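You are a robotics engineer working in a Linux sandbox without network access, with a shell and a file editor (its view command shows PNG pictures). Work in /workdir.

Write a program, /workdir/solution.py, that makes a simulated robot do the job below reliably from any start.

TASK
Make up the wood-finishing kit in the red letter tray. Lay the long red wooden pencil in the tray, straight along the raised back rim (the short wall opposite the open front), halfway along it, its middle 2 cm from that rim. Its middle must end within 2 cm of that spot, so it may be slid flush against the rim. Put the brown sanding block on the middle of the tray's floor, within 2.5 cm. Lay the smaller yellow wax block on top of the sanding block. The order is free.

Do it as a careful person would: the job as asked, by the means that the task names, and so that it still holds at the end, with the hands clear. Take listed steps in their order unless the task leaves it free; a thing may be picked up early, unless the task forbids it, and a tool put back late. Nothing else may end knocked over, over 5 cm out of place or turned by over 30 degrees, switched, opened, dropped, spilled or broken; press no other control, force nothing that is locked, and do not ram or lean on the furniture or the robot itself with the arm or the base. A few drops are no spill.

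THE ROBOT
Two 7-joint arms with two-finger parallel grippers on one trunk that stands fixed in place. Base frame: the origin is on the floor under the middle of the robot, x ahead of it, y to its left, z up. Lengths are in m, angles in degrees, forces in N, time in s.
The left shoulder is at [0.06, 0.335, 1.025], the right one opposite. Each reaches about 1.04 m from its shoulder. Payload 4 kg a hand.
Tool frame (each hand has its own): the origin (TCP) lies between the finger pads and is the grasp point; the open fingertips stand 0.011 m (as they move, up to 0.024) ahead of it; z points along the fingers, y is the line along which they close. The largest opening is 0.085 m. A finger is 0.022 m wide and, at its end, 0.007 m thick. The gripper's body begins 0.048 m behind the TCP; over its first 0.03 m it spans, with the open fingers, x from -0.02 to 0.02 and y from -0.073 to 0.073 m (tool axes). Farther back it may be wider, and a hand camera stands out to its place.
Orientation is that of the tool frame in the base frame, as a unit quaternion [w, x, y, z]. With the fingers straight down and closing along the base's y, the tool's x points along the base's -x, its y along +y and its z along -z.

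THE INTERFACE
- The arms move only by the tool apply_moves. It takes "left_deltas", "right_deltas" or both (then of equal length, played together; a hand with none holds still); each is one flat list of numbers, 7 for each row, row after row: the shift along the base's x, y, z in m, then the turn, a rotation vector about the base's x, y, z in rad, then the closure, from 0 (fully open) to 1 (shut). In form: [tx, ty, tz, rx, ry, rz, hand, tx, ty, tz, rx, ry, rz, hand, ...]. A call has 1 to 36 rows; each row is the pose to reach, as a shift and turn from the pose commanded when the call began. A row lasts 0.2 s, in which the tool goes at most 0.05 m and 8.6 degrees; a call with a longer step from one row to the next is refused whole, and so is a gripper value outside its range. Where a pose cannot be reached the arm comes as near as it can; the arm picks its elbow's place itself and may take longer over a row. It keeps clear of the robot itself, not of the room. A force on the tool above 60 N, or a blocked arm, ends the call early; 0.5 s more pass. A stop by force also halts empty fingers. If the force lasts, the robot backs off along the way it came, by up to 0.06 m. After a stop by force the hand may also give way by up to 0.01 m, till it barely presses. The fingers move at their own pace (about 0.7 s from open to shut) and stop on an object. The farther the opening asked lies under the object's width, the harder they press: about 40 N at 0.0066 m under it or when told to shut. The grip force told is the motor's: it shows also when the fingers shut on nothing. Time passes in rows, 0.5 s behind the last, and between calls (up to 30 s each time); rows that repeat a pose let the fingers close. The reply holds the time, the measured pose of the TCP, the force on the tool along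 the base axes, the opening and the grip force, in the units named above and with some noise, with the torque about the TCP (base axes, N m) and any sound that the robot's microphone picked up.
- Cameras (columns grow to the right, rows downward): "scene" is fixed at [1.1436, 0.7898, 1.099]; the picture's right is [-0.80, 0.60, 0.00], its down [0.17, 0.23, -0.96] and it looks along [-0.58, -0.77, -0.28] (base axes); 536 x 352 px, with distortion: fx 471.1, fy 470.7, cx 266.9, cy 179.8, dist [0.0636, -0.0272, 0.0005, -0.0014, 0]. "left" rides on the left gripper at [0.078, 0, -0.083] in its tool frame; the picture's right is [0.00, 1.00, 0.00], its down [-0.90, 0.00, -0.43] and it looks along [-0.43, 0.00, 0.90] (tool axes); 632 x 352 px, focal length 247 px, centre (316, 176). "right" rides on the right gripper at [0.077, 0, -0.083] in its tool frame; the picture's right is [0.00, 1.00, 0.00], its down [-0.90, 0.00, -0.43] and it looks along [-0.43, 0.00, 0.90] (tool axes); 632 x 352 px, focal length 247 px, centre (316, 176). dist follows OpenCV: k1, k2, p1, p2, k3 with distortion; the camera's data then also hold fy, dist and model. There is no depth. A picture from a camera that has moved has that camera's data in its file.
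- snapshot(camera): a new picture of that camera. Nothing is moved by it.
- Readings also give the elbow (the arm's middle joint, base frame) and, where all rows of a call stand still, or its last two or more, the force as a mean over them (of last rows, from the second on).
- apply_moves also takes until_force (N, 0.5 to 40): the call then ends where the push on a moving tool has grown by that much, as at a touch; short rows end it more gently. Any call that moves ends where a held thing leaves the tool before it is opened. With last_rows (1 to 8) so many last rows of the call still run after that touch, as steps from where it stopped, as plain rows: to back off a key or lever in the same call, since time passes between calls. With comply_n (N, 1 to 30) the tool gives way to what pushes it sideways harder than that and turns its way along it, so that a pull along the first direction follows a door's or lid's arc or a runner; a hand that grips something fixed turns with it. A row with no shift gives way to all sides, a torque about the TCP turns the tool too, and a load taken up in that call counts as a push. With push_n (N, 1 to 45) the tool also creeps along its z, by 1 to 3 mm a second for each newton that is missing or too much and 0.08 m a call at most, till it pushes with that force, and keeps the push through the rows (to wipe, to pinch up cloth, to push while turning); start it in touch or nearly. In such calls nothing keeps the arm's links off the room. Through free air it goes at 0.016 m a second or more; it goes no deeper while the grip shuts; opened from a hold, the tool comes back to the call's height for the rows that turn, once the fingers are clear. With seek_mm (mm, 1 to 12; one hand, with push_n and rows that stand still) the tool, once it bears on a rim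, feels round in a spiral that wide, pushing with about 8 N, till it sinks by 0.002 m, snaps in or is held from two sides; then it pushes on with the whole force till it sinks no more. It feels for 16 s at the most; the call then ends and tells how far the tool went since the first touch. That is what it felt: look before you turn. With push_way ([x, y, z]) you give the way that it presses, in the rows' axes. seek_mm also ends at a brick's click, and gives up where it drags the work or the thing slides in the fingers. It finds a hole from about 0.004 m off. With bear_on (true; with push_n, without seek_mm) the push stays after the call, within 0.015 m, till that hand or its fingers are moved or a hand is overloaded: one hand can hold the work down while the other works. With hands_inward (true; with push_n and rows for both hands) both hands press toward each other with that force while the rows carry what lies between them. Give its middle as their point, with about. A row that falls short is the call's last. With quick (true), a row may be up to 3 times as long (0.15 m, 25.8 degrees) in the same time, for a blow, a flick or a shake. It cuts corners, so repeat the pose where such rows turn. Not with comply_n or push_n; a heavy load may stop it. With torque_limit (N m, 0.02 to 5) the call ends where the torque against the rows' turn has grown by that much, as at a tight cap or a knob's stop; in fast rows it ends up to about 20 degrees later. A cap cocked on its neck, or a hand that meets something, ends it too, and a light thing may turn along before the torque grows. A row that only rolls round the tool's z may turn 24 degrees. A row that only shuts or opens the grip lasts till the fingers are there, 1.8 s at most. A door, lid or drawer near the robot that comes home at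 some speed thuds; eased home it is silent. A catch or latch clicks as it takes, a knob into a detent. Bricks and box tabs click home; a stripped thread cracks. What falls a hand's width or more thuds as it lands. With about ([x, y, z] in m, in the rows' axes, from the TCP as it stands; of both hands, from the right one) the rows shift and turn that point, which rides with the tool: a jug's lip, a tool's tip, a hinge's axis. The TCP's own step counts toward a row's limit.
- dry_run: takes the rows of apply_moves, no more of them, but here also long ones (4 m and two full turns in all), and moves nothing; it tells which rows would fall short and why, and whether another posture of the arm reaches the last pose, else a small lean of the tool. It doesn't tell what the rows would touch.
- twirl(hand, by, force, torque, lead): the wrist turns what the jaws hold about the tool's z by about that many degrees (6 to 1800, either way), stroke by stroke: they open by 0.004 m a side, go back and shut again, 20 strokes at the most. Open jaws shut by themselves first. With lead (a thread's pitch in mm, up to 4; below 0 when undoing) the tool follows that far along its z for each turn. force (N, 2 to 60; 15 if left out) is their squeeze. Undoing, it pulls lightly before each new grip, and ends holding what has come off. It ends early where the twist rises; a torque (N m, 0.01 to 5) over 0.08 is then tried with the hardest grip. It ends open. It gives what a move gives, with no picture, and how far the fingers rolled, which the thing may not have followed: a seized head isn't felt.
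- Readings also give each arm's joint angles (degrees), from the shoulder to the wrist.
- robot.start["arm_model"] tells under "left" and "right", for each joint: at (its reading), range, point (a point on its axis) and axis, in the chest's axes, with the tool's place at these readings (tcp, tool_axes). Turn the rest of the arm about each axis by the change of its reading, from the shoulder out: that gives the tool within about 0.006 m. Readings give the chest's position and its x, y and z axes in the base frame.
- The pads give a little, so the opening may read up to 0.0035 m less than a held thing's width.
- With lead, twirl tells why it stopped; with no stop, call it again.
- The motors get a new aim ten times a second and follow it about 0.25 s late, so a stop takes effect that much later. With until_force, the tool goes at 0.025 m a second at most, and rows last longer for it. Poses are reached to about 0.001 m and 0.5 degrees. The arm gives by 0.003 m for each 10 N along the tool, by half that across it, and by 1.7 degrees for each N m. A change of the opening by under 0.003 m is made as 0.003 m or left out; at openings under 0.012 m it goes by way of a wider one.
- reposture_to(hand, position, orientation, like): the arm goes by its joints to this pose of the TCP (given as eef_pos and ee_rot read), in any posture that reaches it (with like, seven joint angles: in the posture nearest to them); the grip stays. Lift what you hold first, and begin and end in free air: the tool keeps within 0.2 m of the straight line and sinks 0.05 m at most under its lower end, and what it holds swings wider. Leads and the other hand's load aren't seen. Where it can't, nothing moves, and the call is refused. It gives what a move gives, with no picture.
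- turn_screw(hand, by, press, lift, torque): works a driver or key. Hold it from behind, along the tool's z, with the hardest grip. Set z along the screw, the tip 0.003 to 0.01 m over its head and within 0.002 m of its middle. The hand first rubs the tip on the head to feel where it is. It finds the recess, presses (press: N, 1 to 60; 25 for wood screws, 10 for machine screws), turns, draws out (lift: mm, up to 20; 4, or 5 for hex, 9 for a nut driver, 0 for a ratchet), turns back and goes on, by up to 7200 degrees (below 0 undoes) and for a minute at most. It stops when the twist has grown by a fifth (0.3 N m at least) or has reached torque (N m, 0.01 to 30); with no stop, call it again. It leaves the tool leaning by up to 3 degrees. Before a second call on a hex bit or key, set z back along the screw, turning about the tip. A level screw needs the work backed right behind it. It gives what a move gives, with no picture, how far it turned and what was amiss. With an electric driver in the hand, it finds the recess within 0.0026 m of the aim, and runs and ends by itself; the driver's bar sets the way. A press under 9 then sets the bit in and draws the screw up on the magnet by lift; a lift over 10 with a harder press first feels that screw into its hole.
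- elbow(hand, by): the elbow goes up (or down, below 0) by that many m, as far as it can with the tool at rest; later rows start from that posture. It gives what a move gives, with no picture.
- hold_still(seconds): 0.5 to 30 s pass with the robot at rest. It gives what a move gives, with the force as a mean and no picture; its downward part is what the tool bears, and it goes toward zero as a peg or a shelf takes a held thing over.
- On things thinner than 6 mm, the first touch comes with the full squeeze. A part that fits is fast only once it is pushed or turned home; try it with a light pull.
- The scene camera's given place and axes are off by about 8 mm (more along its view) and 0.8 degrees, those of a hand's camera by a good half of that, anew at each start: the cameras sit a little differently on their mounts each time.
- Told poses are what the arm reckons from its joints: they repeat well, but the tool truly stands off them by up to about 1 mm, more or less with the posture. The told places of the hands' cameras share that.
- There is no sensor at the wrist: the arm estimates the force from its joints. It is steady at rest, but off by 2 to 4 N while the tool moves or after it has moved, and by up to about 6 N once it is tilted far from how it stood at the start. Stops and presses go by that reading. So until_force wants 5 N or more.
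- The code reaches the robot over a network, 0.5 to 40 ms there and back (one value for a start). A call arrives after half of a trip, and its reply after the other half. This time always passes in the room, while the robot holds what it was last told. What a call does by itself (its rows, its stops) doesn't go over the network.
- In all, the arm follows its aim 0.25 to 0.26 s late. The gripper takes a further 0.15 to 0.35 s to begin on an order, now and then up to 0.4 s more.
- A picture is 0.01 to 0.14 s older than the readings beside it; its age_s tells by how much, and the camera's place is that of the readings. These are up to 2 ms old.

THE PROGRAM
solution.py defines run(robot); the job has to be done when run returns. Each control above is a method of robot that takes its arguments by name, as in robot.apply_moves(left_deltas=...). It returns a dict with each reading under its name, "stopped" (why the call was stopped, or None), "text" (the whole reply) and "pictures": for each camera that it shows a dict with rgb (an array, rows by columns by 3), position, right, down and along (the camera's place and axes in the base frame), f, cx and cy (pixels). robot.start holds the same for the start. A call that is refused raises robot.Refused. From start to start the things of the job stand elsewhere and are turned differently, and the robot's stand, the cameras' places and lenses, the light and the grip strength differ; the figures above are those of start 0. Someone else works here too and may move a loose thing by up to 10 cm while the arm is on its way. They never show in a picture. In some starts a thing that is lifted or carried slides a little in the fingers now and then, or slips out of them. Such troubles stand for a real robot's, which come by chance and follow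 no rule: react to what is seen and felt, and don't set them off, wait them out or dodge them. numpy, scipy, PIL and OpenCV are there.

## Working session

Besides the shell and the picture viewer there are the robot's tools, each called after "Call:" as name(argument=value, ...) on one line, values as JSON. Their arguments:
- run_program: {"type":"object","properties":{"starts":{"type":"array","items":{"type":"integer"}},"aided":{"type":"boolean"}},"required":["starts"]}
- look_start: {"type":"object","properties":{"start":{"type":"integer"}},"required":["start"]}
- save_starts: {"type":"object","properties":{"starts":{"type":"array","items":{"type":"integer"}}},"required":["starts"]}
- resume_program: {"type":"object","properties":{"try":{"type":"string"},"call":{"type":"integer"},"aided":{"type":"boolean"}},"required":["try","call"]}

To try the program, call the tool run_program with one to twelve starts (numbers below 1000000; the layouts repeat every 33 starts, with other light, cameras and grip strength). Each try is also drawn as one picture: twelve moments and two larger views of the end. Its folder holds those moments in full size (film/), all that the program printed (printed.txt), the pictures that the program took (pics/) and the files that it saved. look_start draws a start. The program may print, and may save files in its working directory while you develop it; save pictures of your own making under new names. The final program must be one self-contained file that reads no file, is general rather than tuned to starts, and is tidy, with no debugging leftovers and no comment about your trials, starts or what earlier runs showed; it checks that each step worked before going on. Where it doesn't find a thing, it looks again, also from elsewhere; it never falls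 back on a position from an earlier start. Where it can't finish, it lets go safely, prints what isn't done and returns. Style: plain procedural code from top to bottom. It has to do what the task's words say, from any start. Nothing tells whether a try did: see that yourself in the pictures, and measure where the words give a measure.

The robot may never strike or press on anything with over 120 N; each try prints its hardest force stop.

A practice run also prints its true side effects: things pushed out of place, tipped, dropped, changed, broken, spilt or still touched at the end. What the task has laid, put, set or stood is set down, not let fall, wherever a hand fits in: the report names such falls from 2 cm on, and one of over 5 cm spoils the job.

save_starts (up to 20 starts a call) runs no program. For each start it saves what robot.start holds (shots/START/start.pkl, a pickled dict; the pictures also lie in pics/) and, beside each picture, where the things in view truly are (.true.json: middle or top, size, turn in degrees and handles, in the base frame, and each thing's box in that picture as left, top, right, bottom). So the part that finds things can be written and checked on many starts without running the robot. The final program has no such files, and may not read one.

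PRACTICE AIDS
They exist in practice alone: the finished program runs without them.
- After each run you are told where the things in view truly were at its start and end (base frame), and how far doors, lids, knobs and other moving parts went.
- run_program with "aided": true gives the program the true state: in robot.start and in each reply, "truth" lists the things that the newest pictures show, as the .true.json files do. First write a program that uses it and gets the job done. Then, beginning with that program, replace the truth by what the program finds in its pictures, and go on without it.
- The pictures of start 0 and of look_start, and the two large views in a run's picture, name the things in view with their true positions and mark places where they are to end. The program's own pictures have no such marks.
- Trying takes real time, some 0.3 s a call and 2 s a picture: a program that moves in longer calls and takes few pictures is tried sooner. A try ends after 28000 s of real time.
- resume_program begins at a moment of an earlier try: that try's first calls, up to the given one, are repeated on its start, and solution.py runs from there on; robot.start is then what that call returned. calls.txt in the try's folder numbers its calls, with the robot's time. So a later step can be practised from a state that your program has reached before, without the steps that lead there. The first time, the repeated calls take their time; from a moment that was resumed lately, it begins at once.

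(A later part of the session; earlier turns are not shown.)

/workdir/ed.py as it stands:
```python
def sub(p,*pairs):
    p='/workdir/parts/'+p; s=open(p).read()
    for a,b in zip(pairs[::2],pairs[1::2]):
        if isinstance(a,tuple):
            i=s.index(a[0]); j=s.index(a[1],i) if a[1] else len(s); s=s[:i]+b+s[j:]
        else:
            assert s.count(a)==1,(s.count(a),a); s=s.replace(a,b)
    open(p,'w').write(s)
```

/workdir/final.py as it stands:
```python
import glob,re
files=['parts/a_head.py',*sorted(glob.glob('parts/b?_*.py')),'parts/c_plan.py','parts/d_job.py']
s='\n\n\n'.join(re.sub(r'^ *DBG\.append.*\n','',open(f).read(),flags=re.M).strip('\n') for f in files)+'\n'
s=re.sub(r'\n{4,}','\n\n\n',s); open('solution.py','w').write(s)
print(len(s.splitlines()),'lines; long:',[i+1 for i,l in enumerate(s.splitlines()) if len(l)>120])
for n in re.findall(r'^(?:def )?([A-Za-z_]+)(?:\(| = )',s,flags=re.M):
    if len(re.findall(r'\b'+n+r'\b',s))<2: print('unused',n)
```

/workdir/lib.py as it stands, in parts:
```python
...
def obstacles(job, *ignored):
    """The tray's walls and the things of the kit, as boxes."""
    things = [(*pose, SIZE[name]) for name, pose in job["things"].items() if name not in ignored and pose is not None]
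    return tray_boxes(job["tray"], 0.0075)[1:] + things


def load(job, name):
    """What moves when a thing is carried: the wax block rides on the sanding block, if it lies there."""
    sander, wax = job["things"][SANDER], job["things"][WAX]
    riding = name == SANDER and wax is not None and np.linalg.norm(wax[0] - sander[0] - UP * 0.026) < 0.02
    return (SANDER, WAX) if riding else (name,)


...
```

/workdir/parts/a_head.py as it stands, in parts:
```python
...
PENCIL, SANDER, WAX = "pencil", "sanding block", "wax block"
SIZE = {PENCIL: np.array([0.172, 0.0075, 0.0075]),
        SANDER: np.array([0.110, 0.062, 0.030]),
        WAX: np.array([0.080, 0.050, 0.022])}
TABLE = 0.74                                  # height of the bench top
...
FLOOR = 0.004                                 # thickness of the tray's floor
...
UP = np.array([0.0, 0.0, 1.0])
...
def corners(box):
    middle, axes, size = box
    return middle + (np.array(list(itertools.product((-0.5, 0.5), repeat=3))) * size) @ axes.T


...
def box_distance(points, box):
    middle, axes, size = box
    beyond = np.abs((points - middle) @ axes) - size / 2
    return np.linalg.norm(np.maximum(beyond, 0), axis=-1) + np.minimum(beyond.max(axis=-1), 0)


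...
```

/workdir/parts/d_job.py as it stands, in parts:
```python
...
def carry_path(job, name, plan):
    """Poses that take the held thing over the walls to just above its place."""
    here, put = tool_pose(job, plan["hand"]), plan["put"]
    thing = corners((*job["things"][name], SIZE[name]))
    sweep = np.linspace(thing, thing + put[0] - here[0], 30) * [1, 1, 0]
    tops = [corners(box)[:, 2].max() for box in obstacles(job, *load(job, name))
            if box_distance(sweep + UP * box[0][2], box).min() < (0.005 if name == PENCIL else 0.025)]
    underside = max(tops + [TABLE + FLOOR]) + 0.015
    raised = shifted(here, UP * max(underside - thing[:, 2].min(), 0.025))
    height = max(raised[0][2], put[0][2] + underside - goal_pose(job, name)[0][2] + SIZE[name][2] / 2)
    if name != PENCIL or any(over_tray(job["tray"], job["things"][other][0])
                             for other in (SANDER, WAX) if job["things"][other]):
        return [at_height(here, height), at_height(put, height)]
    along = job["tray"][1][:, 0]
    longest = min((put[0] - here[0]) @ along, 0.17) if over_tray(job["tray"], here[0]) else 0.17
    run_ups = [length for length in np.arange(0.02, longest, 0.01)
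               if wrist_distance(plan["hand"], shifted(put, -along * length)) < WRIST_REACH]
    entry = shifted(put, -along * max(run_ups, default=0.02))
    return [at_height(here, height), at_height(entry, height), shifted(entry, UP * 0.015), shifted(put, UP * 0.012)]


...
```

View /workdir/runs/024_start209/film.png

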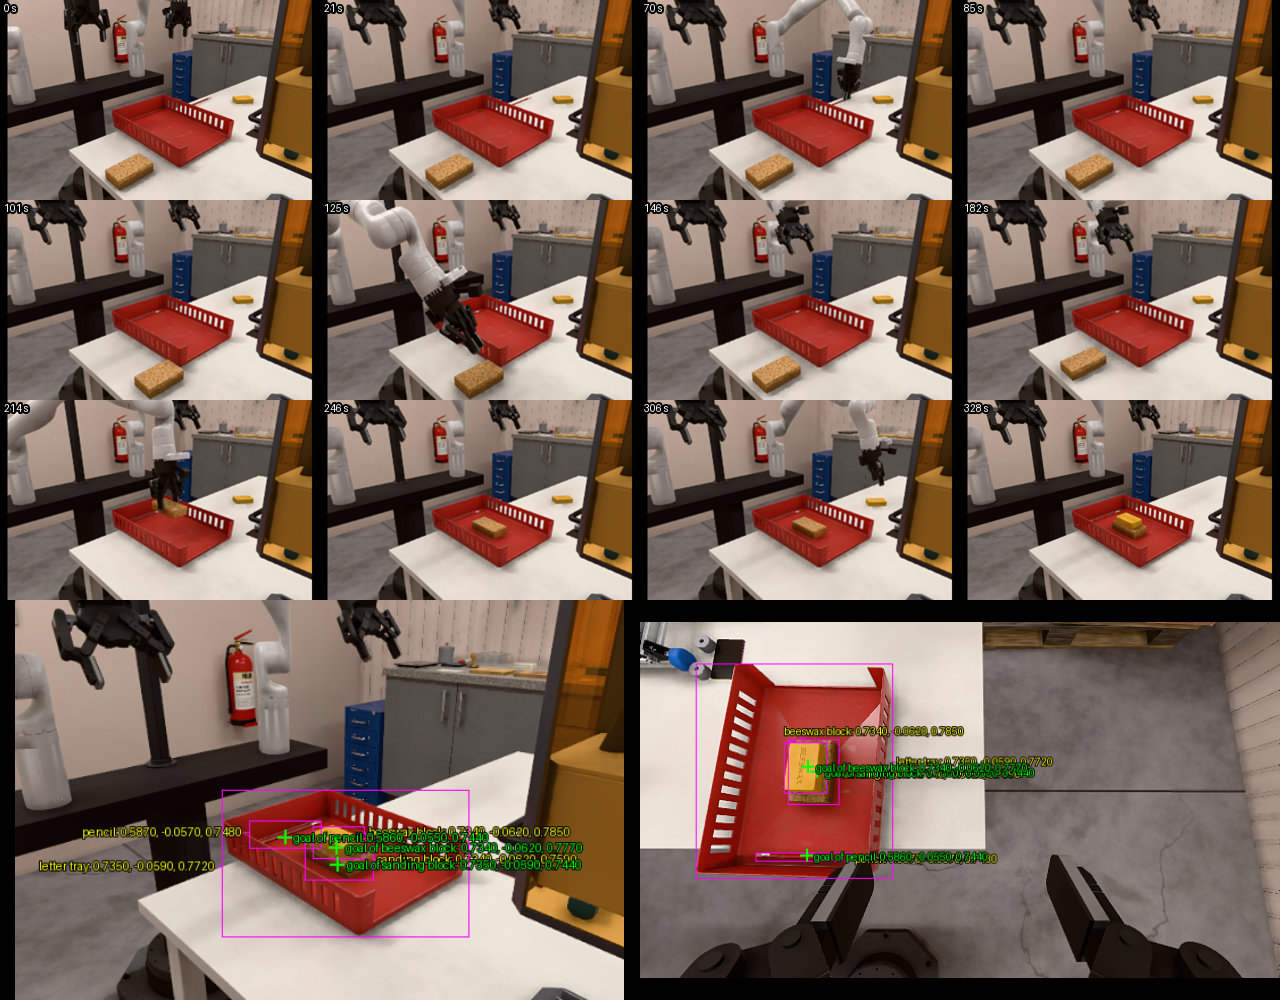

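View /workdir/runs/024_start203/film.png

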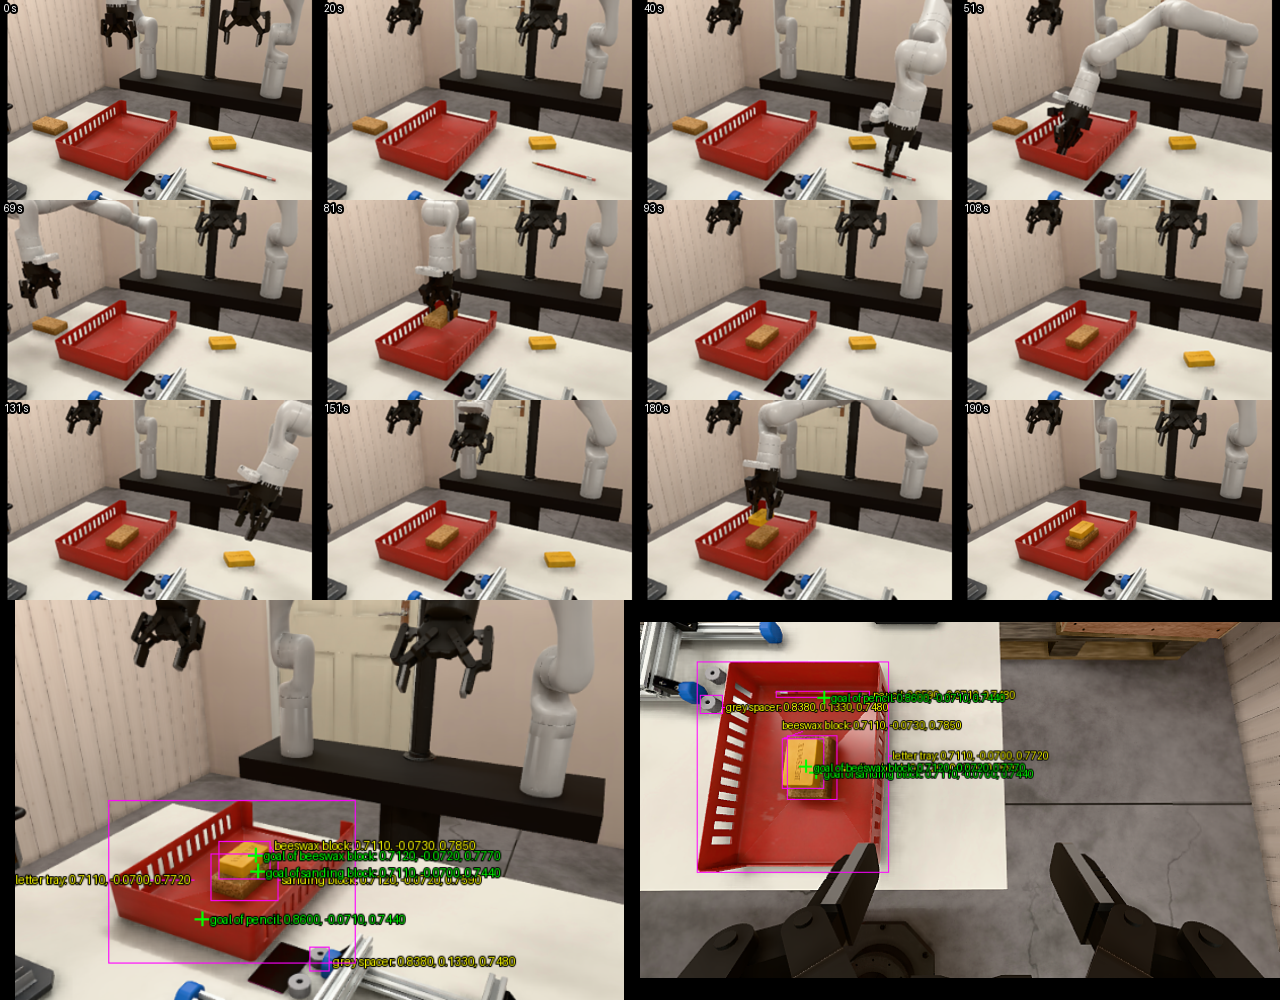

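Call:
run_program(starts=[212,213,214,215,216,217,218,219,220,221,222,223])

```text
start 212: the program ran to its end; ended at 210 s after 86 calls; force stops 0; side effects: none; picture: runs/025_start212/film.png
truly, at the start (base frame, m): pencil middle [0.581, 0.3, 0.744], turned -90.0 degrees; offcut tray top [0.71, -0.07, 0.744], turned -90.0 degrees; sanding block middle [0.613, -0.287, 0.755], turned -90.0 degrees; beeswax block middle [0.715, 0.302, 0.751], turned 57.0 degrees; letter tray middle [0.71, -0.07, 0.772], turned -90.0 degrees; grey spacer middle [0.838, 0.134, 0.748], turned -90.0 degrees
truly, at the end (base frame, m): pencil middle [0.86, -0.071, 0.748], turned -90.0 degrees; offcut tray top [0.71, -0.07, 0.744], turned -90.0 degrees; sanding block middle [0.711, -0.072, 0.759], turned 180.0 degrees; beeswax block middle [0.709, -0.072, 0.785], turned 179.0 degrees; grey spacer middle [0.838, 0.134, 0.748], turned -90.0 degrees; letter tray middle [0.71, -0.07, 0.772], turned -90.0 degrees
truly, parts that move: amber laser shield slides from 0 (shut) to 165 (open) mm: 165 at the start, 165 to 165 on the way, 165 at the end
pencil: it slipped out of the fingers
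pencil: set down
sanding block: set down
wax block: it slipped out of the fingers
wax block: set down
The kit is made up.

start 213: the program ran to its end; ended at 121 s after 48 calls; force stops 0; side effects: none; picture: runs/025_start213/film.png
truly, at the start (base frame, m): pencil middle [0.666, 0.354, 0.744], turned -90.0 degrees; offcut tray top [0.76, -0.02, 0.744], turned -90.0 degrees; sanding block middle [0.639, -0.314, 0.755], turned -90.0 degrees; beeswax block middle [0.763, 0.392, 0.751], turned -131.0 degrees; grey spacer middle [0.888, 0.183, 0.748], turned -90.0 degrees
truly, at the end (base frame, m): pencil middle [0.908, -0.021, 0.748], turned -91.0 degrees; offcut tray top [0.76, -0.02, 0.744], turned -90.0 degrees; sanding block middle [0.76, -0.02, 0.759], turned 180.0 degrees; beeswax block middle [0.763, -0.022, 0.785], turned 180.0 degrees; grey spacer middle [0.888, 0.183, 0.748], turned -90.0 degrees; letter tray middle [0.76, -0.02, 0.772], turned -90.0 degrees
truly, parts that move: amber laser shield slides from 0 (shut) to 165 (open) mm: 165 at the start, 165 to 165 on the way, 165 at the end
pencil: set down
sanding block: set down
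wax block: set down
The kit is made up.

start 214: the program ran to its end; ended at 158 s after 61 calls; force stops 0; side effects: none; picture: runs/025_start214/film.png
truly, at the start (base frame, m): pencil middle [0.604, 0.373, 0.744], turned -90.0 degrees; offcut tray top [0.71, -0.02, 0.744], turned -90.0 degrees; sanding block middle [0.569, -0.313, 0.755], turned -90.0 degrees; beeswax block middle [0.63, 0.227, 0.751], turned 81.0 degrees; letter tray middle [0.71, -0.02, 0.772], turned -90.0 degrees
truly, at the end (base frame, m): pencil middle [0.857, -0.019, 0.748], turned -90.0 degrees; offcut tray top [0.711, -0.021, 0.744], turned -90.0 degrees; sanding block middle [0.713, -0.023, 0.759], turned 180.0 degrees; beeswax block middle [0.712, -0.024, 0.785], turned -180.0 degrees; grey spacer middle [0.838, 0.183, 0.748], turned -90.0 degrees; letter tray middle [0.711, -0.021, 0.772], turned -90.0 degrees
pencil: set down
sanding block: it no longer lies where it was seen
sanding block: set down
wax block: set down
The kit is made up.

start 215: the program ran to its end; ended at 159 s after 61 calls; force stops 0; side effects: none; picture: runs/025_start215/film.png
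truly, at the start (base frame, m): pencil middle [0.738, 0.25, 0.744], turned -90.0 degrees; offcut tray top [0.76, -0.02, 0.744], turned -90.0 degrees; sanding block middle [0.634, -0.314, 0.755], turned -90.0 degrees; beeswax block middle [0.689, 0.408, 0.751], turned 14.0 degrees; letter tray middle [0.76, -0.02, 0.772], turned -90.0 degrees
truly, at the end (base frame, m): pencil middle [0.908, -0.02, 0.748], turned -92.0 degrees; offcut tray top [0.761, -0.02, 0.744], turned -90.0 degrees; sanding block middle [0.763, -0.021, 0.759], turned -180.0 degrees; beeswax block middle [0.762, -0.02, 0.785], turned 0.0 degrees; grey spacer middle [0.888, 0.184, 0.748], turned -90.0 degrees; letter tray middle [0.761, -0.02, 0.772], turned -90.0 degrees
pencil: set down
sanding block: it no longer lies where it was seen
sanding block: set down
wax block: set down
The kit is made up.

start 216: the program ran to its end; ended at 233 s after 92 calls; force stops 0; side effects: none; picture: runs/025_start216/film.png
truly, at the start (base frame, m): pencil middle [0.582, 0.345, 0.744], turned -90.0 degrees; offcut tray top [0.71, -0.02, 0.744], turned -90.0 degrees; sanding block middle [0.529, -0.218, 0.755], turned -90.0 degrees; beeswax block middle [0.666, 0.313, 0.751], turned -163.0 degrees; letter tray middle [0.71, -0.02, 0.772], turned -90.0 degrees
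truly, at the end (base frame, m): pencil middle [0.857, -0.023, 0.748], turned -90.0 degrees; offcut tray top [0.71, -0.02, 0.744], turned -90.0 degrees; sanding block middle [0.708, -0.023, 0.759], turned -180.0 degrees; beeswax block middle [0.708, -0.023, 0.785], turned -179.0 degrees; grey spacer middle [0.838, 0.183, 0.748], turned -90.0 degrees; letter tray middle [0.71, -0.02, 0.772], turned -90.0 degrees
truly, parts that move: amber laser shield slides from 0 (shut) to 165 (open) mm: 165 at the start, 165 to 165 on the way, 165 at the end
pencil: it slipped out of the fingers
pencil: set down
sanding block: it slipped out of the fingers
sanding block: set down
wax block: set down
The kit is made up.

start 217: the program ran to its end; ended at 145 s after 54 calls; force stops 0; side effects: none; picture: runs/025_start217/film.png
truly, at the start (base frame, m): pencil middle [0.625, 0.302, 0.744], turned -90.0 degrees; offcut tray top [0.76, -0.02, 0.744], turned -90.0 degrees; sanding block middle [0.759, -0.284, 0.755], turned -90.0 degrees; beeswax block middle [0.792, 0.377, 0.751], turned -49.0 degrees
truly, at the end (base frame, m): pencil middle [0.911, -0.02, 0.748], turned -91.0 degrees; offcut tray top [0.761, -0.02, 0.744], turned -90.0 degrees; sanding block middle [0.761, -0.02, 0.759], turned -180.0 degrees; beeswax block middle [0.762, -0.025, 0.785], turned 0.0 degrees; grey spacer middle [0.888, 0.183, 0.748], turned -90.0 degrees; letter tray middle [0.761, -0.02, 0.772], turned -90.0 degrees
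truly, parts that move: amber laser shield slides from 0 (shut) to 165 (open) mm: 165 at the start, 165 to 165 on the way, 165 at the end
pencil: set down
sanding block: set down
wax block: set down
The kit is made up.

start 218: the program ran to its end; ended at 112 s after 48 calls; force stops 0; side effects: none; picture: runs/025_start218/film.png
truly, at the start (base frame, m): pencil middle [0.676, 0.364, 0.744], turned -90.0 degrees; offcut tray top [0.71, -0.02, 0.744], turned -90.0 degrees; sanding block middle [0.586, -0.309, 0.755], turned -90.0 degrees; beeswax block middle [0.647, 0.183, 0.751], turned -9.0 degrees; letter tray middle [0.71, -0.02, 0.772], turned -90.0 degrees
truly, at the end (base frame, m): pencil middle [0.856, -0.023, 0.748], turned -91.0 degrees; offcut tray top [0.71, -0.02, 0.744], turned -90.0 degrees; sanding block middle [0.708, -0.02, 0.759], turned 180.0 degrees; beeswax block middle [0.706, -0.018, 0.785], turned 0.0 degrees; grey spacer middle [0.838, 0.183, 0.748], turned -90.0 degrees; letter tray middle [0.71, -0.02, 0.772], turned -90.0 degrees
pencil: set down
sanding block: set down
wax block: set down
The kit is made up.

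start 219: the program ran to its end; ended at 157 s after 61 calls; force stops 0; side effects: none; picture: runs/025_start219/film.png
truly, at the start (base frame, m): pencil middle [0.737, 0.338, 0.744], turned -90.0 degrees; offcut tray top [0.76, -0.02, 0.744], turned -90.0 degrees; sanding block middle [0.771, -0.277, 0.755], turned -90.0 degrees; beeswax block middle [0.606, 0.253, 0.751], turned -63.0 degrees
truly, at the end (base frame, m): pencil middle [0.906, -0.018, 0.748], turned -91.0 degrees; offcut tray top [0.76, -0.02, 0.744], turned -90.0 degrees; sanding block middle [0.763, -0.02, 0.759], turned -180.0 degrees; beeswax block middle [0.763, -0.02, 0.785], turned 0.0 degrees; grey spacer middle [0.888, 0.183, 0.748], turned -90.0 degrees; letter tray middle [0.76, -0.02, 0.772], turned -90.0 degrees
truly, parts that move: amber laser shield slides from 0 (shut) to 165 (open) mm: 165 at the start, 165 to 165 on the way, 165 at the end
pencil: set down
sanding block: it no longer lies where it was seen
sanding block: set down
wax block: set down
The kit is made up.

start 220: the program ran to its end; ended at 157 s after 61 calls; force stops 0; side effects: none; picture: runs/025_start220/film.png
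truly, at the start (base frame, m): pencil middle [0.648, 0.335, 0.744], turned -90.0 degrees; offcut tray top [0.76, -0.02, 0.744], turned -90.0 degrees; sanding block middle [0.645, -0.274, 0.755], turned -90.0 degrees; beeswax block middle [0.807, 0.42, 0.751], turned -128.0 degrees; letter tray middle [0.76, -0.02, 0.772], turned -90.0 degrees
truly, at the end (base frame, m): pencil middle [0.908, -0.022, 0.748], turned -91.0 degrees; offcut tray top [0.761, -0.02, 0.744], turned -90.0 degrees; sanding block middle [0.76, -0.023, 0.759], turned 180.0 degrees; beeswax block middle [0.759, -0.022, 0.785], turned 180.0 degrees; grey spacer middle [0.888, 0.183, 0.748], turned -90.0 degrees; letter tray middle [0.761, -0.02, 0.772], turned -90.0 degrees
truly, parts that move: amber laser shield slides from 0 (shut) to 165 (open) mm: 165 at the start, 165 to 165 on the way, 165 at the end
pencil: set down
sanding block: it no longer lies where it was seen
sanding block: set down
wax block: set down
The kit is made up.

start 221: the program ran to its end; ended at 156 s after 61 calls; force stops 0; side effects: none; picture: runs/025_start221/film.png
truly, at the start (base frame, m): pencil middle [0.606, 0.381, 0.744], turned -90.0 degrees; offcut tray top [0.66, -0.02, 0.744], turned -90.0 degrees; sanding block middle [0.652, -0.304, 0.755], turned -90.0 degrees; beeswax block middle [0.67, 0.156, 0.751], turned 174.0 degrees; grey spacer middle [0.788, 0.184, 0.748], turned -90.0 degrees; letter tray middle [0.66, -0.02, 0.772], turned -90.0 degrees; metal card middle [0.819, 0.141, 0.743], turned -90.0 degrees; metal card middle [0.819, 0.141, 0.742], turned -90.0 degrees; metal card middle [0.818, 0.14, 0.74], turned -90.0 degrees; grey spacer middle [0.847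, 0.184, 0.748], turned -90.0 degrees
truly, at the end (base frame, m): pencil middle [0.806, -0.02, 0.748], turned -91.0 degrees; offcut tray top [0.66, -0.02, 0.744], turned -90.0 degrees; sanding block middle [0.66, -0.019, 0.759], turned 180.0 degrees; beeswax block middle [0.658, -0.02, 0.785], turned 179.0 degrees; grey spacer middle [0.788, 0.184, 0.748], turned -90.0 degrees; letter tray middle [0.66, -0.02, 0.772], turned -90.0 degrees
truly, parts that move: amber laser shield slides from 0 (shut) to 165 (open) mm: 165 at the start, 165 to 165 on the way, 165 at the end
pencil: set down
sanding block: it no longer lies where it was seen
sanding block: set down
wax block: set down
The kit is made up.

start 222: the program ran to its end; ended at 144 s after 54 calls; force stops 0; side effects: none; picture: runs/025_start222/film.png
truly, at the start (base frame, m): pencil middle [0.605, 0.368, 0.744], turned -90.0 degrees; offcut tray top [0.66, -0.02, 0.744], turned -90.0 degrees; sanding block middle [0.532, -0.299, 0.755], turned -90.0 degrees; beeswax block middle [0.677, 0.306, 0.751], turned -7.0 degrees; letter tray middle [0.66, -0.02, 0.772], turned -90.0 degrees; grey spacer middle [0.788, 0.183, 0.748], turned -90.0 degrees
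truly, at the end (base frame, m): pencil middle [0.807, -0.019, 0.748], turned -90.0 degrees; offcut tray top [0.661, -0.02, 0.744], turned -90.0 degrees; sanding block middle [0.659, -0.022, 0.759], turned 180.0 degrees; beeswax block middle [0.658, -0.023, 0.785], turned 1.0 degrees; grey spacer middle [0.788, 0.183, 0.748], turned -90.0 degrees; letter tray middle [0.661, -0.02, 0.772], turned -90.0 degrees
truly, parts that move: amber laser shield slides from 0 (shut) to 165 (open) mm: 165 at the start, 165 to 165 on the way, 165 at the end
pencil: set down
sanding block: set down
wax block: set down
The kit is made up.

start 223: the program ran to its end; ended at 119 s after 48 calls; force stops 0; side effects: none; picture: runs/025_start223/film.png
truly, at the start (base frame, m): pencil middle [0.57, 0.263, 0.744], turned -90.0 degrees; offcut tray top [0.66, -0.02, 0.744], turned -90.0 degrees; sanding block middle [0.597, -0.261, 0.755], turned -90.0 degrees; beeswax block middle [0.635, 0.318, 0.751], turned -10.0 degrees; grey spacer middle [0.788, 0.183, 0.748], turned -90.0 degrees; letter tray middle [0.66, -0.02, 0.772], turned -90.0 degrees; metal card middle [0.819, 0.141, 0.743], turned -90.0 degrees; grey spacer middle [0.847, 0.183, 0.748], turned -90.0 degrees
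truly, at the end (base frame, m): pencil middle [0.806, -0.025, 0.748], turned -89.0 degrees; offcut tray top [0.661, -0.021, 0.744], turned -90.0 degrees; sanding block middle [0.66, -0.023, 0.759], turned 179.0 degrees; beeswax block middle [0.659, -0.023, 0.785], turned 0.0 degrees; grey spacer middle [0.788, 0.183, 0.748], turned -90.0 degrees; letter tray middle [0.661, -0.021, 0.772], turned -90.0 degrees
truly, parts that move: amber laser shield slides from 0 (shut) to 165 (open) mm: 165 at the start, 165 to 165 on the way, 165 at the end
pencil: set down
sanding block: set down
wax block: set down
The kit is made up.
```

Call:
run_program(starts=[224,225,226,227,228,229,230,231,232])

```text
start 224: the program ran to its end; ended at 119 s after 48 calls; force stops 0; side effects: none; picture: runs/026_start224/film.png
truly, at the start (base frame, m): pencil middle [0.623, 0.442, 0.744], turned -90.0 degrees; offcut tray top [0.71, 0.03, 0.744], turned -90.0 degrees; sanding block middle [0.733, -0.166, 0.755], turned -90.0 degrees; beeswax block middle [0.579, 0.289, 0.751], turned 61.0 degrees; letter tray middle [0.71, 0.03, 0.772], turned -90.0 degrees; grey spacer middle [0.838, 0.233, 0.748], turned -90.0 degrees
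truly, at the end (base frame, m): pencil middle [0.857, 0.028, 0.748], turned -90.0 degrees; offcut tray top [0.711, 0.03, 0.744], turned -90.0 degrees; sanding block middle [0.712, 0.028, 0.759], turned 180.0 degrees; beeswax block middle [0.71, 0.029, 0.785], turned -180.0 degrees; grey spacer middle [0.838, 0.233, 0.748], turned -90.0 degrees; letter tray middle [0.711, 0.03, 0.772], turned -90.0 degrees
truly, parts that move: amber laser shield slides from 0 (shut) to 165 (open) mm: 165 at the start, 165 to 165 on the way, 165 at the end
pencil: set down
sanding block: set down
wax block: set down
The kit is made up.

start 225: the program ran to its end; ended at 149 s after 61 calls; force stops 0; side effects: none; picture: runs/026_start225/film.png
truly, at the start (base frame, m): pencil middle [0.657, 0.208, 0.744], turned -90.0 degrees; offcut tray top [0.76, -0.07, 0.744], turned -90.0 degrees; sanding block middle [0.613, -0.287, 0.755], turned -90.0 degrees; beeswax block middle [0.746, 0.358, 0.751], turned 25.0 degrees
truly, at the end (base frame, m): pencil middle [0.907, -0.072, 0.748], turned -92.0 degrees; offcut tray top [0.761, -0.07, 0.744], turned -90.0 degrees; sanding block middle [0.762, -0.072, 0.759], turned 180.0 degrees; beeswax block middle [0.762, -0.073, 0.785], turned -1.0 degrees; grey spacer middle [0.888, 0.133, 0.748], turned -90.0 degrees; letter tray middle [0.761, -0.07, 0.772], turned -90.0 degrees
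pencil: set down
sanding block: set down
wax block: it no longer lies where it was seen
wax block: set down
The kit is made up.

start 226: the program ran to its end; ended at 118 s after 48 calls; force stops 0; side effects: none; picture: runs/026_start226/film.png
truly, at the start (base frame, m): pencil middle [0.596, 0.266, 0.744], turned -90.0 degrees; offcut tray top [0.71, 0.03, 0.744], turned -90.0 degrees; sanding block middle [0.669, -0.193, 0.755], turned -90.0 degrees; beeswax block middle [0.77, 0.221, 0.751], turned -118.0 degrees; grey spacer middle [0.838, 0.234, 0.748], turned -90.0 degrees; letter tray middle [0.71, 0.03, 0.772], turned -90.0 degrees; metal card middle [0.869, 0.191, 0.743], turned -90.0 degrees; grey spacer middle [0.897, 0.234, 0.748], turned -90.0 degrees
truly, at the end (base frame, m): pencil middle [0.862, 0.033, 0.748], turned -90.0 degrees; offcut tray top [0.71, 0.03, 0.744], turned -90.0 degrees; sanding block middle [0.711, 0.031, 0.759], turned -180.0 degrees; beeswax block middle [0.711, 0.034, 0.785], turned 180.0 degrees; grey spacer middle [0.838, 0.234, 0.748], turned -90.0 degrees; letter tray middle [0.71, 0.03, 0.772], turned -90.0 degrees
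pencil: set down
sanding block: set down
wax block: set down
The kit is made up.

start 227: the program ran to its end; ended at 298 s after 114 calls; force stops 0; side effects: none; picture: runs/026_start227/film.png
truly, at the start (base frame, m): pencil middle [0.566, 0.342, 0.744], turned -90.0 degrees; offcut tray top [0.66, -0.02, 0.744], turned -90.0 degrees; sanding block middle [0.482, -0.232, 0.755], turned -90.0 degrees; beeswax block middle [0.642, 0.357, 0.751], turned 92.0 degrees; letter tray middle [0.66, -0.02, 0.772], turned -90.0 degrees; grey spacer middle [0.788, 0.183, 0.748], turned -90.0 degrees
truly, at the end (base frame, m): pencil middle [0.807, -0.023, 0.748], turned -91.0 degrees; offcut tray top [0.66, -0.02, 0.744], turned -90.0 degrees; sanding block middle [0.659, -0.024, 0.759], turned -179.0 degrees; beeswax block middle [0.658, -0.023, 0.785], turned 1.0 degrees; grey spacer middle [0.788, 0.183, 0.748], turned -90.0 degrees; letter tray middle [0.66, -0.02, 0.772], turned -90.0 degrees
truly, parts that move: amber laser shield slides from 0 (shut) to 165 (open) mm: 165 at the start, 165 to 165 on the way, 165 at the end
pencil: set down
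sanding block: it no longer lies where it was seen
sanding block: set down
wax block: it slipped out of the fingers
wax block: it slipped out of the fingers
wax block: the fingers didn't close on it
wax block: set down
The kit is made up.

start 228: the program ran to its end; ended at 153 s after 61 calls; force stops 0; side effects: none; picture: runs/026_start228/film.png
truly, at the start (base frame, m): pencil middle [0.64, 0.269, 0.744], turned -90.0 degrees; offcut tray top [0.71, -0.07, 0.744], turned -90.0 degrees; sanding block middle [0.723, -0.329, 0.755], turned -90.0 degrees; beeswax block middle [0.719, 0.31, 0.751], turned -83.0 degrees; letter tray middle [0.71, -0.07, 0.772], turned -90.0 degrees
truly, at the end (base frame, m): pencil middle [0.859, -0.072, 0.748], turned -91.0 degrees; offcut tray top [0.71, -0.07, 0.744], turned -90.0 degrees; sanding block middle [0.71, -0.072, 0.759], turned 180.0 degrees; beeswax block middle [0.711, -0.072, 0.785], turned 0.0 degrees; grey spacer middle [0.838, 0.133, 0.748], turned -90.0 degrees; letter tray middle [0.71, -0.07, 0.772], turned -90.0 degrees
truly, parts that move: amber laser shield slides from 0 (shut) to 165 (open) mm: 165 at the start, 165 to 165 on the way, 165 at the end
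pencil: set down
sanding block: set down
wax block: it no longer lies where it was seen
wax block: set down
The kit is made up.

start 229: the program ran to its end; ended at 300 s after 125 calls; force stops 0; side effects: none; picture: runs/026_start229/film.png
truly, at the start (base frame, m): pencil middle [0.561, 0.285, 0.744], turned -90.0 degrees; offcut tray top [0.71, -0.02, 0.744], turned -90.0 degrees; sanding block middle [0.618, -0.222, 0.755], turned -90.0 degrees; beeswax block middle [0.654, 0.175, 0.751], turned 139.0 degrees; letter tray middle [0.71, -0.02, 0.772], turned -90.0 degrees
truly, at the end (base frame, m): pencil middle [0.857, -0.021, 0.748], turned -91.0 degrees; offcut tray top [0.71, -0.02, 0.744], turned -90.0 degrees; sanding block middle [0.711, -0.02, 0.759], turned 180.0 degrees; beeswax block middle [0.71, -0.019, 0.785], turned 179.0 degrees; grey spacer middle [0.838, 0.184, 0.748], turned -90.0 degrees; letter tray middle [0.71, -0.02, 0.772], turned -90.0 degrees
truly, parts that move: amber laser shield slides from 0 (shut) to 165 (open) mm: 165 at the start, 165 to 165 on the way, 165 at the end; laser stop button slides from 0 (shut) to 5 (open) mm: 0 at the start, 0 to 0 on the way, 0 at the end
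pencil: set down
sanding block: it no longer lies where it was seen
sanding block: it slipped out of the fingers
sanding block: set down
wax block: it slipped out of the fingers
wax block: it slipped out of the fingers
wax block: set down
sanding block: set down
The kit is made up.

start 230: the program ran to its end; ended at 157 s after 65 calls; force stops 0; side effects: none; picture: runs/026_start230/film.png
truly, at the start (base frame, m): pencil middle [0.632, 0.388, 0.744], turned -90.0 degrees; offcut tray top [0.71, -0.02, 0.744], turned -90.0 degrees; sanding block middle [0.715, -0.227, 0.755], turned -90.0 degrees; beeswax block middle [0.561, 0.378, 0.751], turned -119.0 degrees; letter tray middle [0.71, -0.02, 0.772], turned -90.0 degrees
truly, at the end (base frame, m): pencil middle [0.869, -0.012, 0.748], turned -97.0 degrees; offcut tray top [0.724, 0.008, 0.744], turned -97.0 degrees; sanding block middle [0.724, 0.008, 0.759], turned 173.0 degrees; beeswax block middle [0.723, 0.007, 0.785], turned -7.0 degrees; letter tray middle [0.724, 0.008, 0.772], turned -97.0 degrees; grey spacer middle [0.845, 0.185, 0.748], turned -58.0 degrees
truly, parts that move: amber laser shield slides from 0 (shut) to 165 (open) mm: 165 at the start, 165 to 165 on the way, 165 at the end
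pencil: set down
sanding block: it slipped out of the fingers
sanding block: set down
wax block: set down
The kit is made up.

start 231: the program ran to its end; ended at 155 s after 61 calls; force stops 0; side effects: none; picture: runs/026_start231/film.png
truly, at the start (base frame, m): pencil middle [0.674, 0.382, 0.744], turned -90.0 degrees; offcut tray top [0.76, 0.03, 0.744], turned -90.0 degrees; sanding block middle [0.756, -0.217, 0.755], turned -90.0 degrees; beeswax block middle [0.811, 0.281, 0.751], turned -141.0 degrees
truly, at the end (base frame, m): pencil middle [0.906, 0.029, 0.748], turned -90.0 degrees; sanding block middle [0.762, 0.028, 0.759], turned -89.0 degrees; beeswax block middle [0.761, 0.027, 0.785], turned 90.0 degrees; grey spacer middle [0.888, 0.233, 0.748], turned -90.0 degrees; letter tray middle [0.76, 0.03, 0.772], turned -90.0 degrees
truly, parts that move: amber laser shield slides from 0 (shut) to 165 (open) mm: 165 at the start, 165 to 165 on the way, 165 at the end; laser stop button slides from 0 (shut) to 5 (open) mm: 0 at the start, 0 to 0 on the way, 0 at the end
pencil: set down
sanding block: it no longer lies where it was seen
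sanding block: set down
wax block: set down
The kit is made up.

start 232: the program ran to its end; ended at 137 s after 54 calls; force stops 0; side effects: none; picture: runs/026_start232/film.png
truly, at the start (base frame, m): pencil middle [0.51, 0.206, 0.744], turned -90.0 degrees; offcut tray top [0.66, -0.02, 0.744], turned -90.0 degrees; sanding block middle [0.539, -0.247, 0.755], turned -90.0 degrees; beeswax block middle [0.681, 0.308, 0.751], turned -42.0 degrees; grey spacer middle [0.788, 0.184, 0.748], turned -90.0 degrees; letter tray middle [0.66, -0.02, 0.772], turned -90.0 degrees; metal card middle [0.819, 0.141, 0.743], turned -90.0 degrees; grey spacer middle [0.847, 0.184, 0.748], turned -90.0 degrees
truly, at the end (base frame, m): pencil middle [0.805, -0.019, 0.748], turned -91.0 degrees; offcut tray top [0.661, -0.02, 0.744], turned -90.0 degrees; sanding block middle [0.663, -0.022, 0.759], turned 179.0 degrees; beeswax block middle [0.66, -0.022, 0.785], turned -1.0 degrees; grey spacer middle [0.788, 0.184, 0.748], turned -90.0 degrees; letter tray middle [0.661, -0.02, 0.772], turned -90.0 degrees
truly, parts that move: amber laser shield slides from 0 (shut) to 165 (open) mm: 165 at the start, 165 to 165 on the way, 165 at the end
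pencil: set down
sanding block: set down
wax block: set down
The kit is made up.
```

View /workdir/runs/026_start230/film.png

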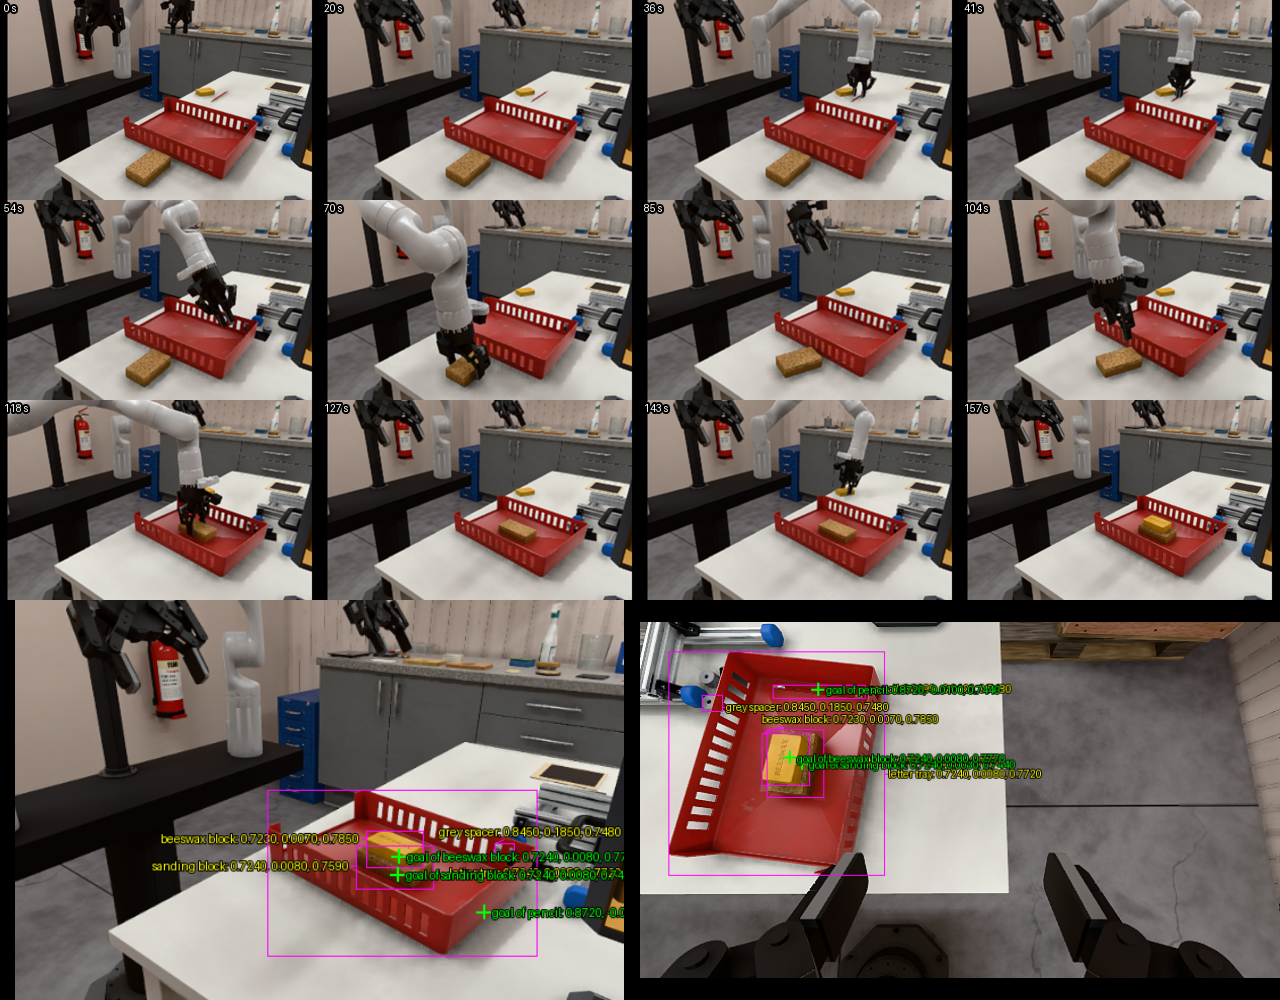

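```bash
cd /workdir && cat calls.py; ls runs/026_start230 runs/026_start230/film runs/026_start230/pics; cut -c1-260 runs/026_start230/calls.txt | sed -n 20,45p
```

```text
import pickle,sys,numpy as np
from data import NM
log=pickle.load(open(sys.argv[1]+'/log.pkl','rb')); last={}
for i in range(int(sys.argv[2]),int(sys.argv[3])):
    e=log[i]; s=f"{i} {e['call'][:5]} "
    if e['call']=='apply_moves':
        h='left' if 'left_deltas' in e['kw'] else 'right'; r=np.reshape(e['kw'][h+'_deltas'],(-1,7))
        s+=f"{h[0]} n{len(r)} d{np.round(r[-1,:3]*1000).astype(int)} p{np.round(np.array(e[h+'_eef_pos'])*1000).astype(int)} w{e[h+'_grip_width']*1000:.1f} f{np.round(e[h+'_wrist_force']).astype(int)} {(e['stopped'] or '')[:17]}"
    for t in e.get('truth',[]):
        if t['name'] in NM:
            v=(t.get('centre',t.get('top')),t['yaw'],t.get('tilt'))
            if last.get(t['name'])!=v: s+=f" {NM[t['name']][0].upper()}{np.round(np.array(v[0])*1000).astype(int)} y{v[1]:.0f} t{v[2]}"
            last[t['name']]=v
    for n in e.get('notes',[]):
        if n[0]=='plan' and n[2]: s+=str({k:(round(float(v),3) if k!='hand' else v) for k,v in n[2].items() if k!='put'})
    print(s)
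runs/026_start230:
calls.txt
film
film.png
pics
printed.txt
solution.py

runs/026_start230/film:
00_0s.png
01_20s.png
02_36s.png
03_41s.png
04_54s.png
05_70s.png
06_85s.png
07_104s.png
08_118s.png
09_127s.png
10_143s.png
11_157s.png

runs/026_start230/pics:
000_left.json
000_left.png
000_right.json
000_right.png
000_scene.json
000_scene.png
005_left.json
005_left.png
006_right.json
006_right.png
007_left.json
007_left.png
008_right.json
008_right.png
012_left.json
012_left.png
028_left.json
028_left.png
029_right.json
029_right.png
033_right.json
033_right.png
042_left.json
042_left.png
043_right.json
043_right.png
046_left.json
046_left.png
050_right.json
050_right.png
055_right.json
055_right.png
067_left.json
067_left.png
068_right.json
068_right.png
072_left.json
072_left.png
083_left.json
083_left.png
084_right.json
084_right.png
20 57.3 s apply_moves
21 57.3 s snapshot
22 57.3 s snapshot
23 64.2 s apply_moves
24 66.9 s apply_moves
25 66.9 s snapshot
26 69.7 s apply_moves
27 71.4 s apply_moves
28 74.0 s apply_moves
29 75.1 s apply_moves
30 76.0 s apply_moves
31 79.1 s apply_moves
32 79.2 s snapshot
33 79.2 s snapshot
34 85.3 s apply_moves
35 85.3 s snapshot
36 88.2 s apply_moves
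37 90.3 s apply_moves
38 90.3 s snapshot
39 92.5 s apply_moves
40 104.2 s apply_moves
41 107.0 s apply_moves
42 107.0 s snapshot
43 109.7 s apply_moves
44 111.4 s apply_moves
45 114.8 s apply_moves
```

```bash
cd /workdir && cp solution.py v2_solution.py && cat > solution.py <<'EOF'
def show(r):
    print(r.get("stopped"), r.get("right_eef_pos"), r.get("right_grip_width"), r.get("right_wrist_force"))
    for t in r.get("truth", []):
        if t["name"] in ("sanding block", "letter tray"):
            print("  ", t["name"], t.get("centre"), t.get("yaw"), t.get("tilt"))
def run(robot):
    print(robot.start["text"][-500:])
    show(robot.start)
    show(robot.snapshot(camera="scene"))
    show(robot.snapshot(camera="right"))
EOF
```

```text
(no output)
```

Call:
resume_program(try="runs/026_start230", call=28, aided=true)

```text
start 230: the program ran to its end; ended at 74 s after 2 calls; force stops 0; side effects: sanding block is still touched; picture: runs/027_start230/film.png
truly, at the start (base frame, m): pencil middle [0.632, 0.388, 0.744], turned -90.0 degrees; offcut tray top [0.71, -0.02, 0.744], turned -90.0 degrees; sanding block middle [0.715, -0.227, 0.755], turned -90.0 degrees; beeswax block middle [0.561, 0.378, 0.751], turned -119.0 degrees; letter tray middle [0.71, -0.02, 0.772], turned -90.0 degrees
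truly, at the end (base frame, m): pencil middle [0.864, -0.011, 0.748], turned -94.0 degrees; offcut tray top [0.718, 0.0, 0.744], turned -93.0 degrees; sanding block middle [0.725, -0.172, 0.789], turned -113.0 degrees; beeswax block middle [0.561, 0.378, 0.751], turned -119.0 degrees; letter tray middle [0.719, 0.0, 0.772], turned -93.0 degrees; metal card middle [0.882, 0.148, 0.743], turned -85.0 degrees; grey spacer middle [0.843, 0.185, 0.748], turned -67.0 degrees; grey spacer middle [0.897, 0.191, 0.748], turned -86.0 degrees; slatted aluminium tray middle [1.099, -0.178, 0.76], turned -91.0 degrees; amber laser shield middle [1.072, -0.175, 1.06], slid to 0.165 (shut 0.0, open 0.165)
truly, parts that move: amber laser shield slides from 0 (shut) to 165 (open) mm: 165 at the start, 165 to 165 on the way, 165 at the end
ce: [-0.5, -6.1, 4.3]
right_torque: [0.47, 0.16, 0.08]
right_grip_width: 0.0216
right_finger_force: 8.6
right_joint angles: [7.0, 55.2, -15.0, 57.2, 8.6, 61.1, 31.7]
right_elbow: [0.4029, -0.2941, 1.267]
right joints allow a turn about the tool's z of: [230.0, -160.0]
chest position: [-0.0002, 0.0003, 1.0248]
chest axes: [[1.0, 0.0002, 0.0001], [-0.0002, 1.0, -0.0001], [-0.0001, 0.0001, 1.0]]
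stopped in row 11 (right hand): the held thing left the tool; the commanded pose is now the measured one
stopped in row 11 (right hand): the held thing left the tool; the commanded pose is now the measured one [0.709, -0.1493, 0.8499] 0.0216 [-0.5, -6.1, 4.3]
   sanding block [0.725, -0.173, 0.789] -112.0 37
   letter tray [0.718, -0.001, 0.772] -93.0 0
None None None None
   sanding block [0.725, -0.173, 0.789] -112.0 37
   letter tray [0.718, -0.001, 0.772] -93.0 0
None None None None
   sanding block [0.725, -0.172, 0.789] -113.0 38
   letter tray [0.719, 0.0, 0.772] -93.0 0
```

```bash
cd /workdir && cp v2_solution.py solution.py && ls runs/027_start230/pics | tail; python - <<'EOF'
import glob
from PIL import Image
fs=sorted(glob.glob('/workdir/runs/027_start230/pics/*.png'))[-2:]
ims=[Image.open(f).convert('RGB') for f in fs]
W=sum(i.width for i in ims)
o=Image.new('RGB',(W,352));x=0
for i in ims:o.paste(i,(x,0));x+=i.width
o.save('/workdir/slip230.png')
EOF
```

```text
039_scene.json
039_scene.png
040_right.json
040_right.png
```

View /workdir/slip230.png

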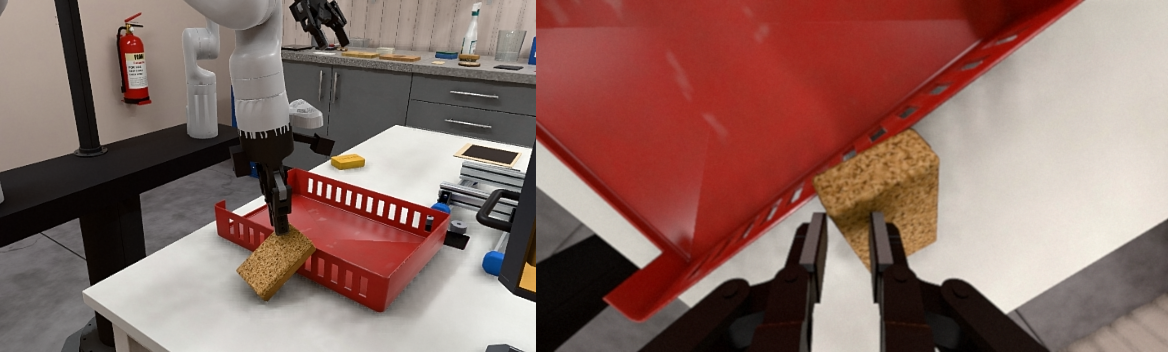

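```bash
cd /workdir && python - <<'EOF'
from ed import sub
sub('d_job.py',
'''    """Poses that take the held thing over the walls to just above its place."""''',
'''    """Poses that take the held thing to just above its place; it clears the walls even if it slides down."""''',
'''    tops = [corners(box)[:, 2].max() for box in obstacles(job, *load(job, name))
            if box_distance(sweep + UP * box[0][2], box).min() < (0.005 if name == PENCIL else 0.025)]
    underside = max(tops + [TABLE + FLOOR]) + 0.015''',
'''    tops = [corners(box)[:, 2].max() for box in obstacles(job, *load(job, name))
            if box_distance(sweep + UP * box[0][2], box).min() < (0.005 if name == PENCIL else 0.025)]
    underside = (max(tops) + SIZE[name][2] if tops else TABLE + FLOOR) + 0.013''')
EOF
python final.py && diff v2_solution.py solution.py
```

```text
1350 lines; long: []
unused run
1223c1223
<     """Poses that take the held thing over the walls to just above its place."""
---
>     """Poses that take the held thing to just above its place; it clears the walls even if it slides down."""
1229c1229
<     underside = max(tops + [TABLE + FLOOR]) + 0.015
---
>     underside = (max(tops) + SIZE[name][2] if tops else TABLE + FLOOR) + 0.013
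```

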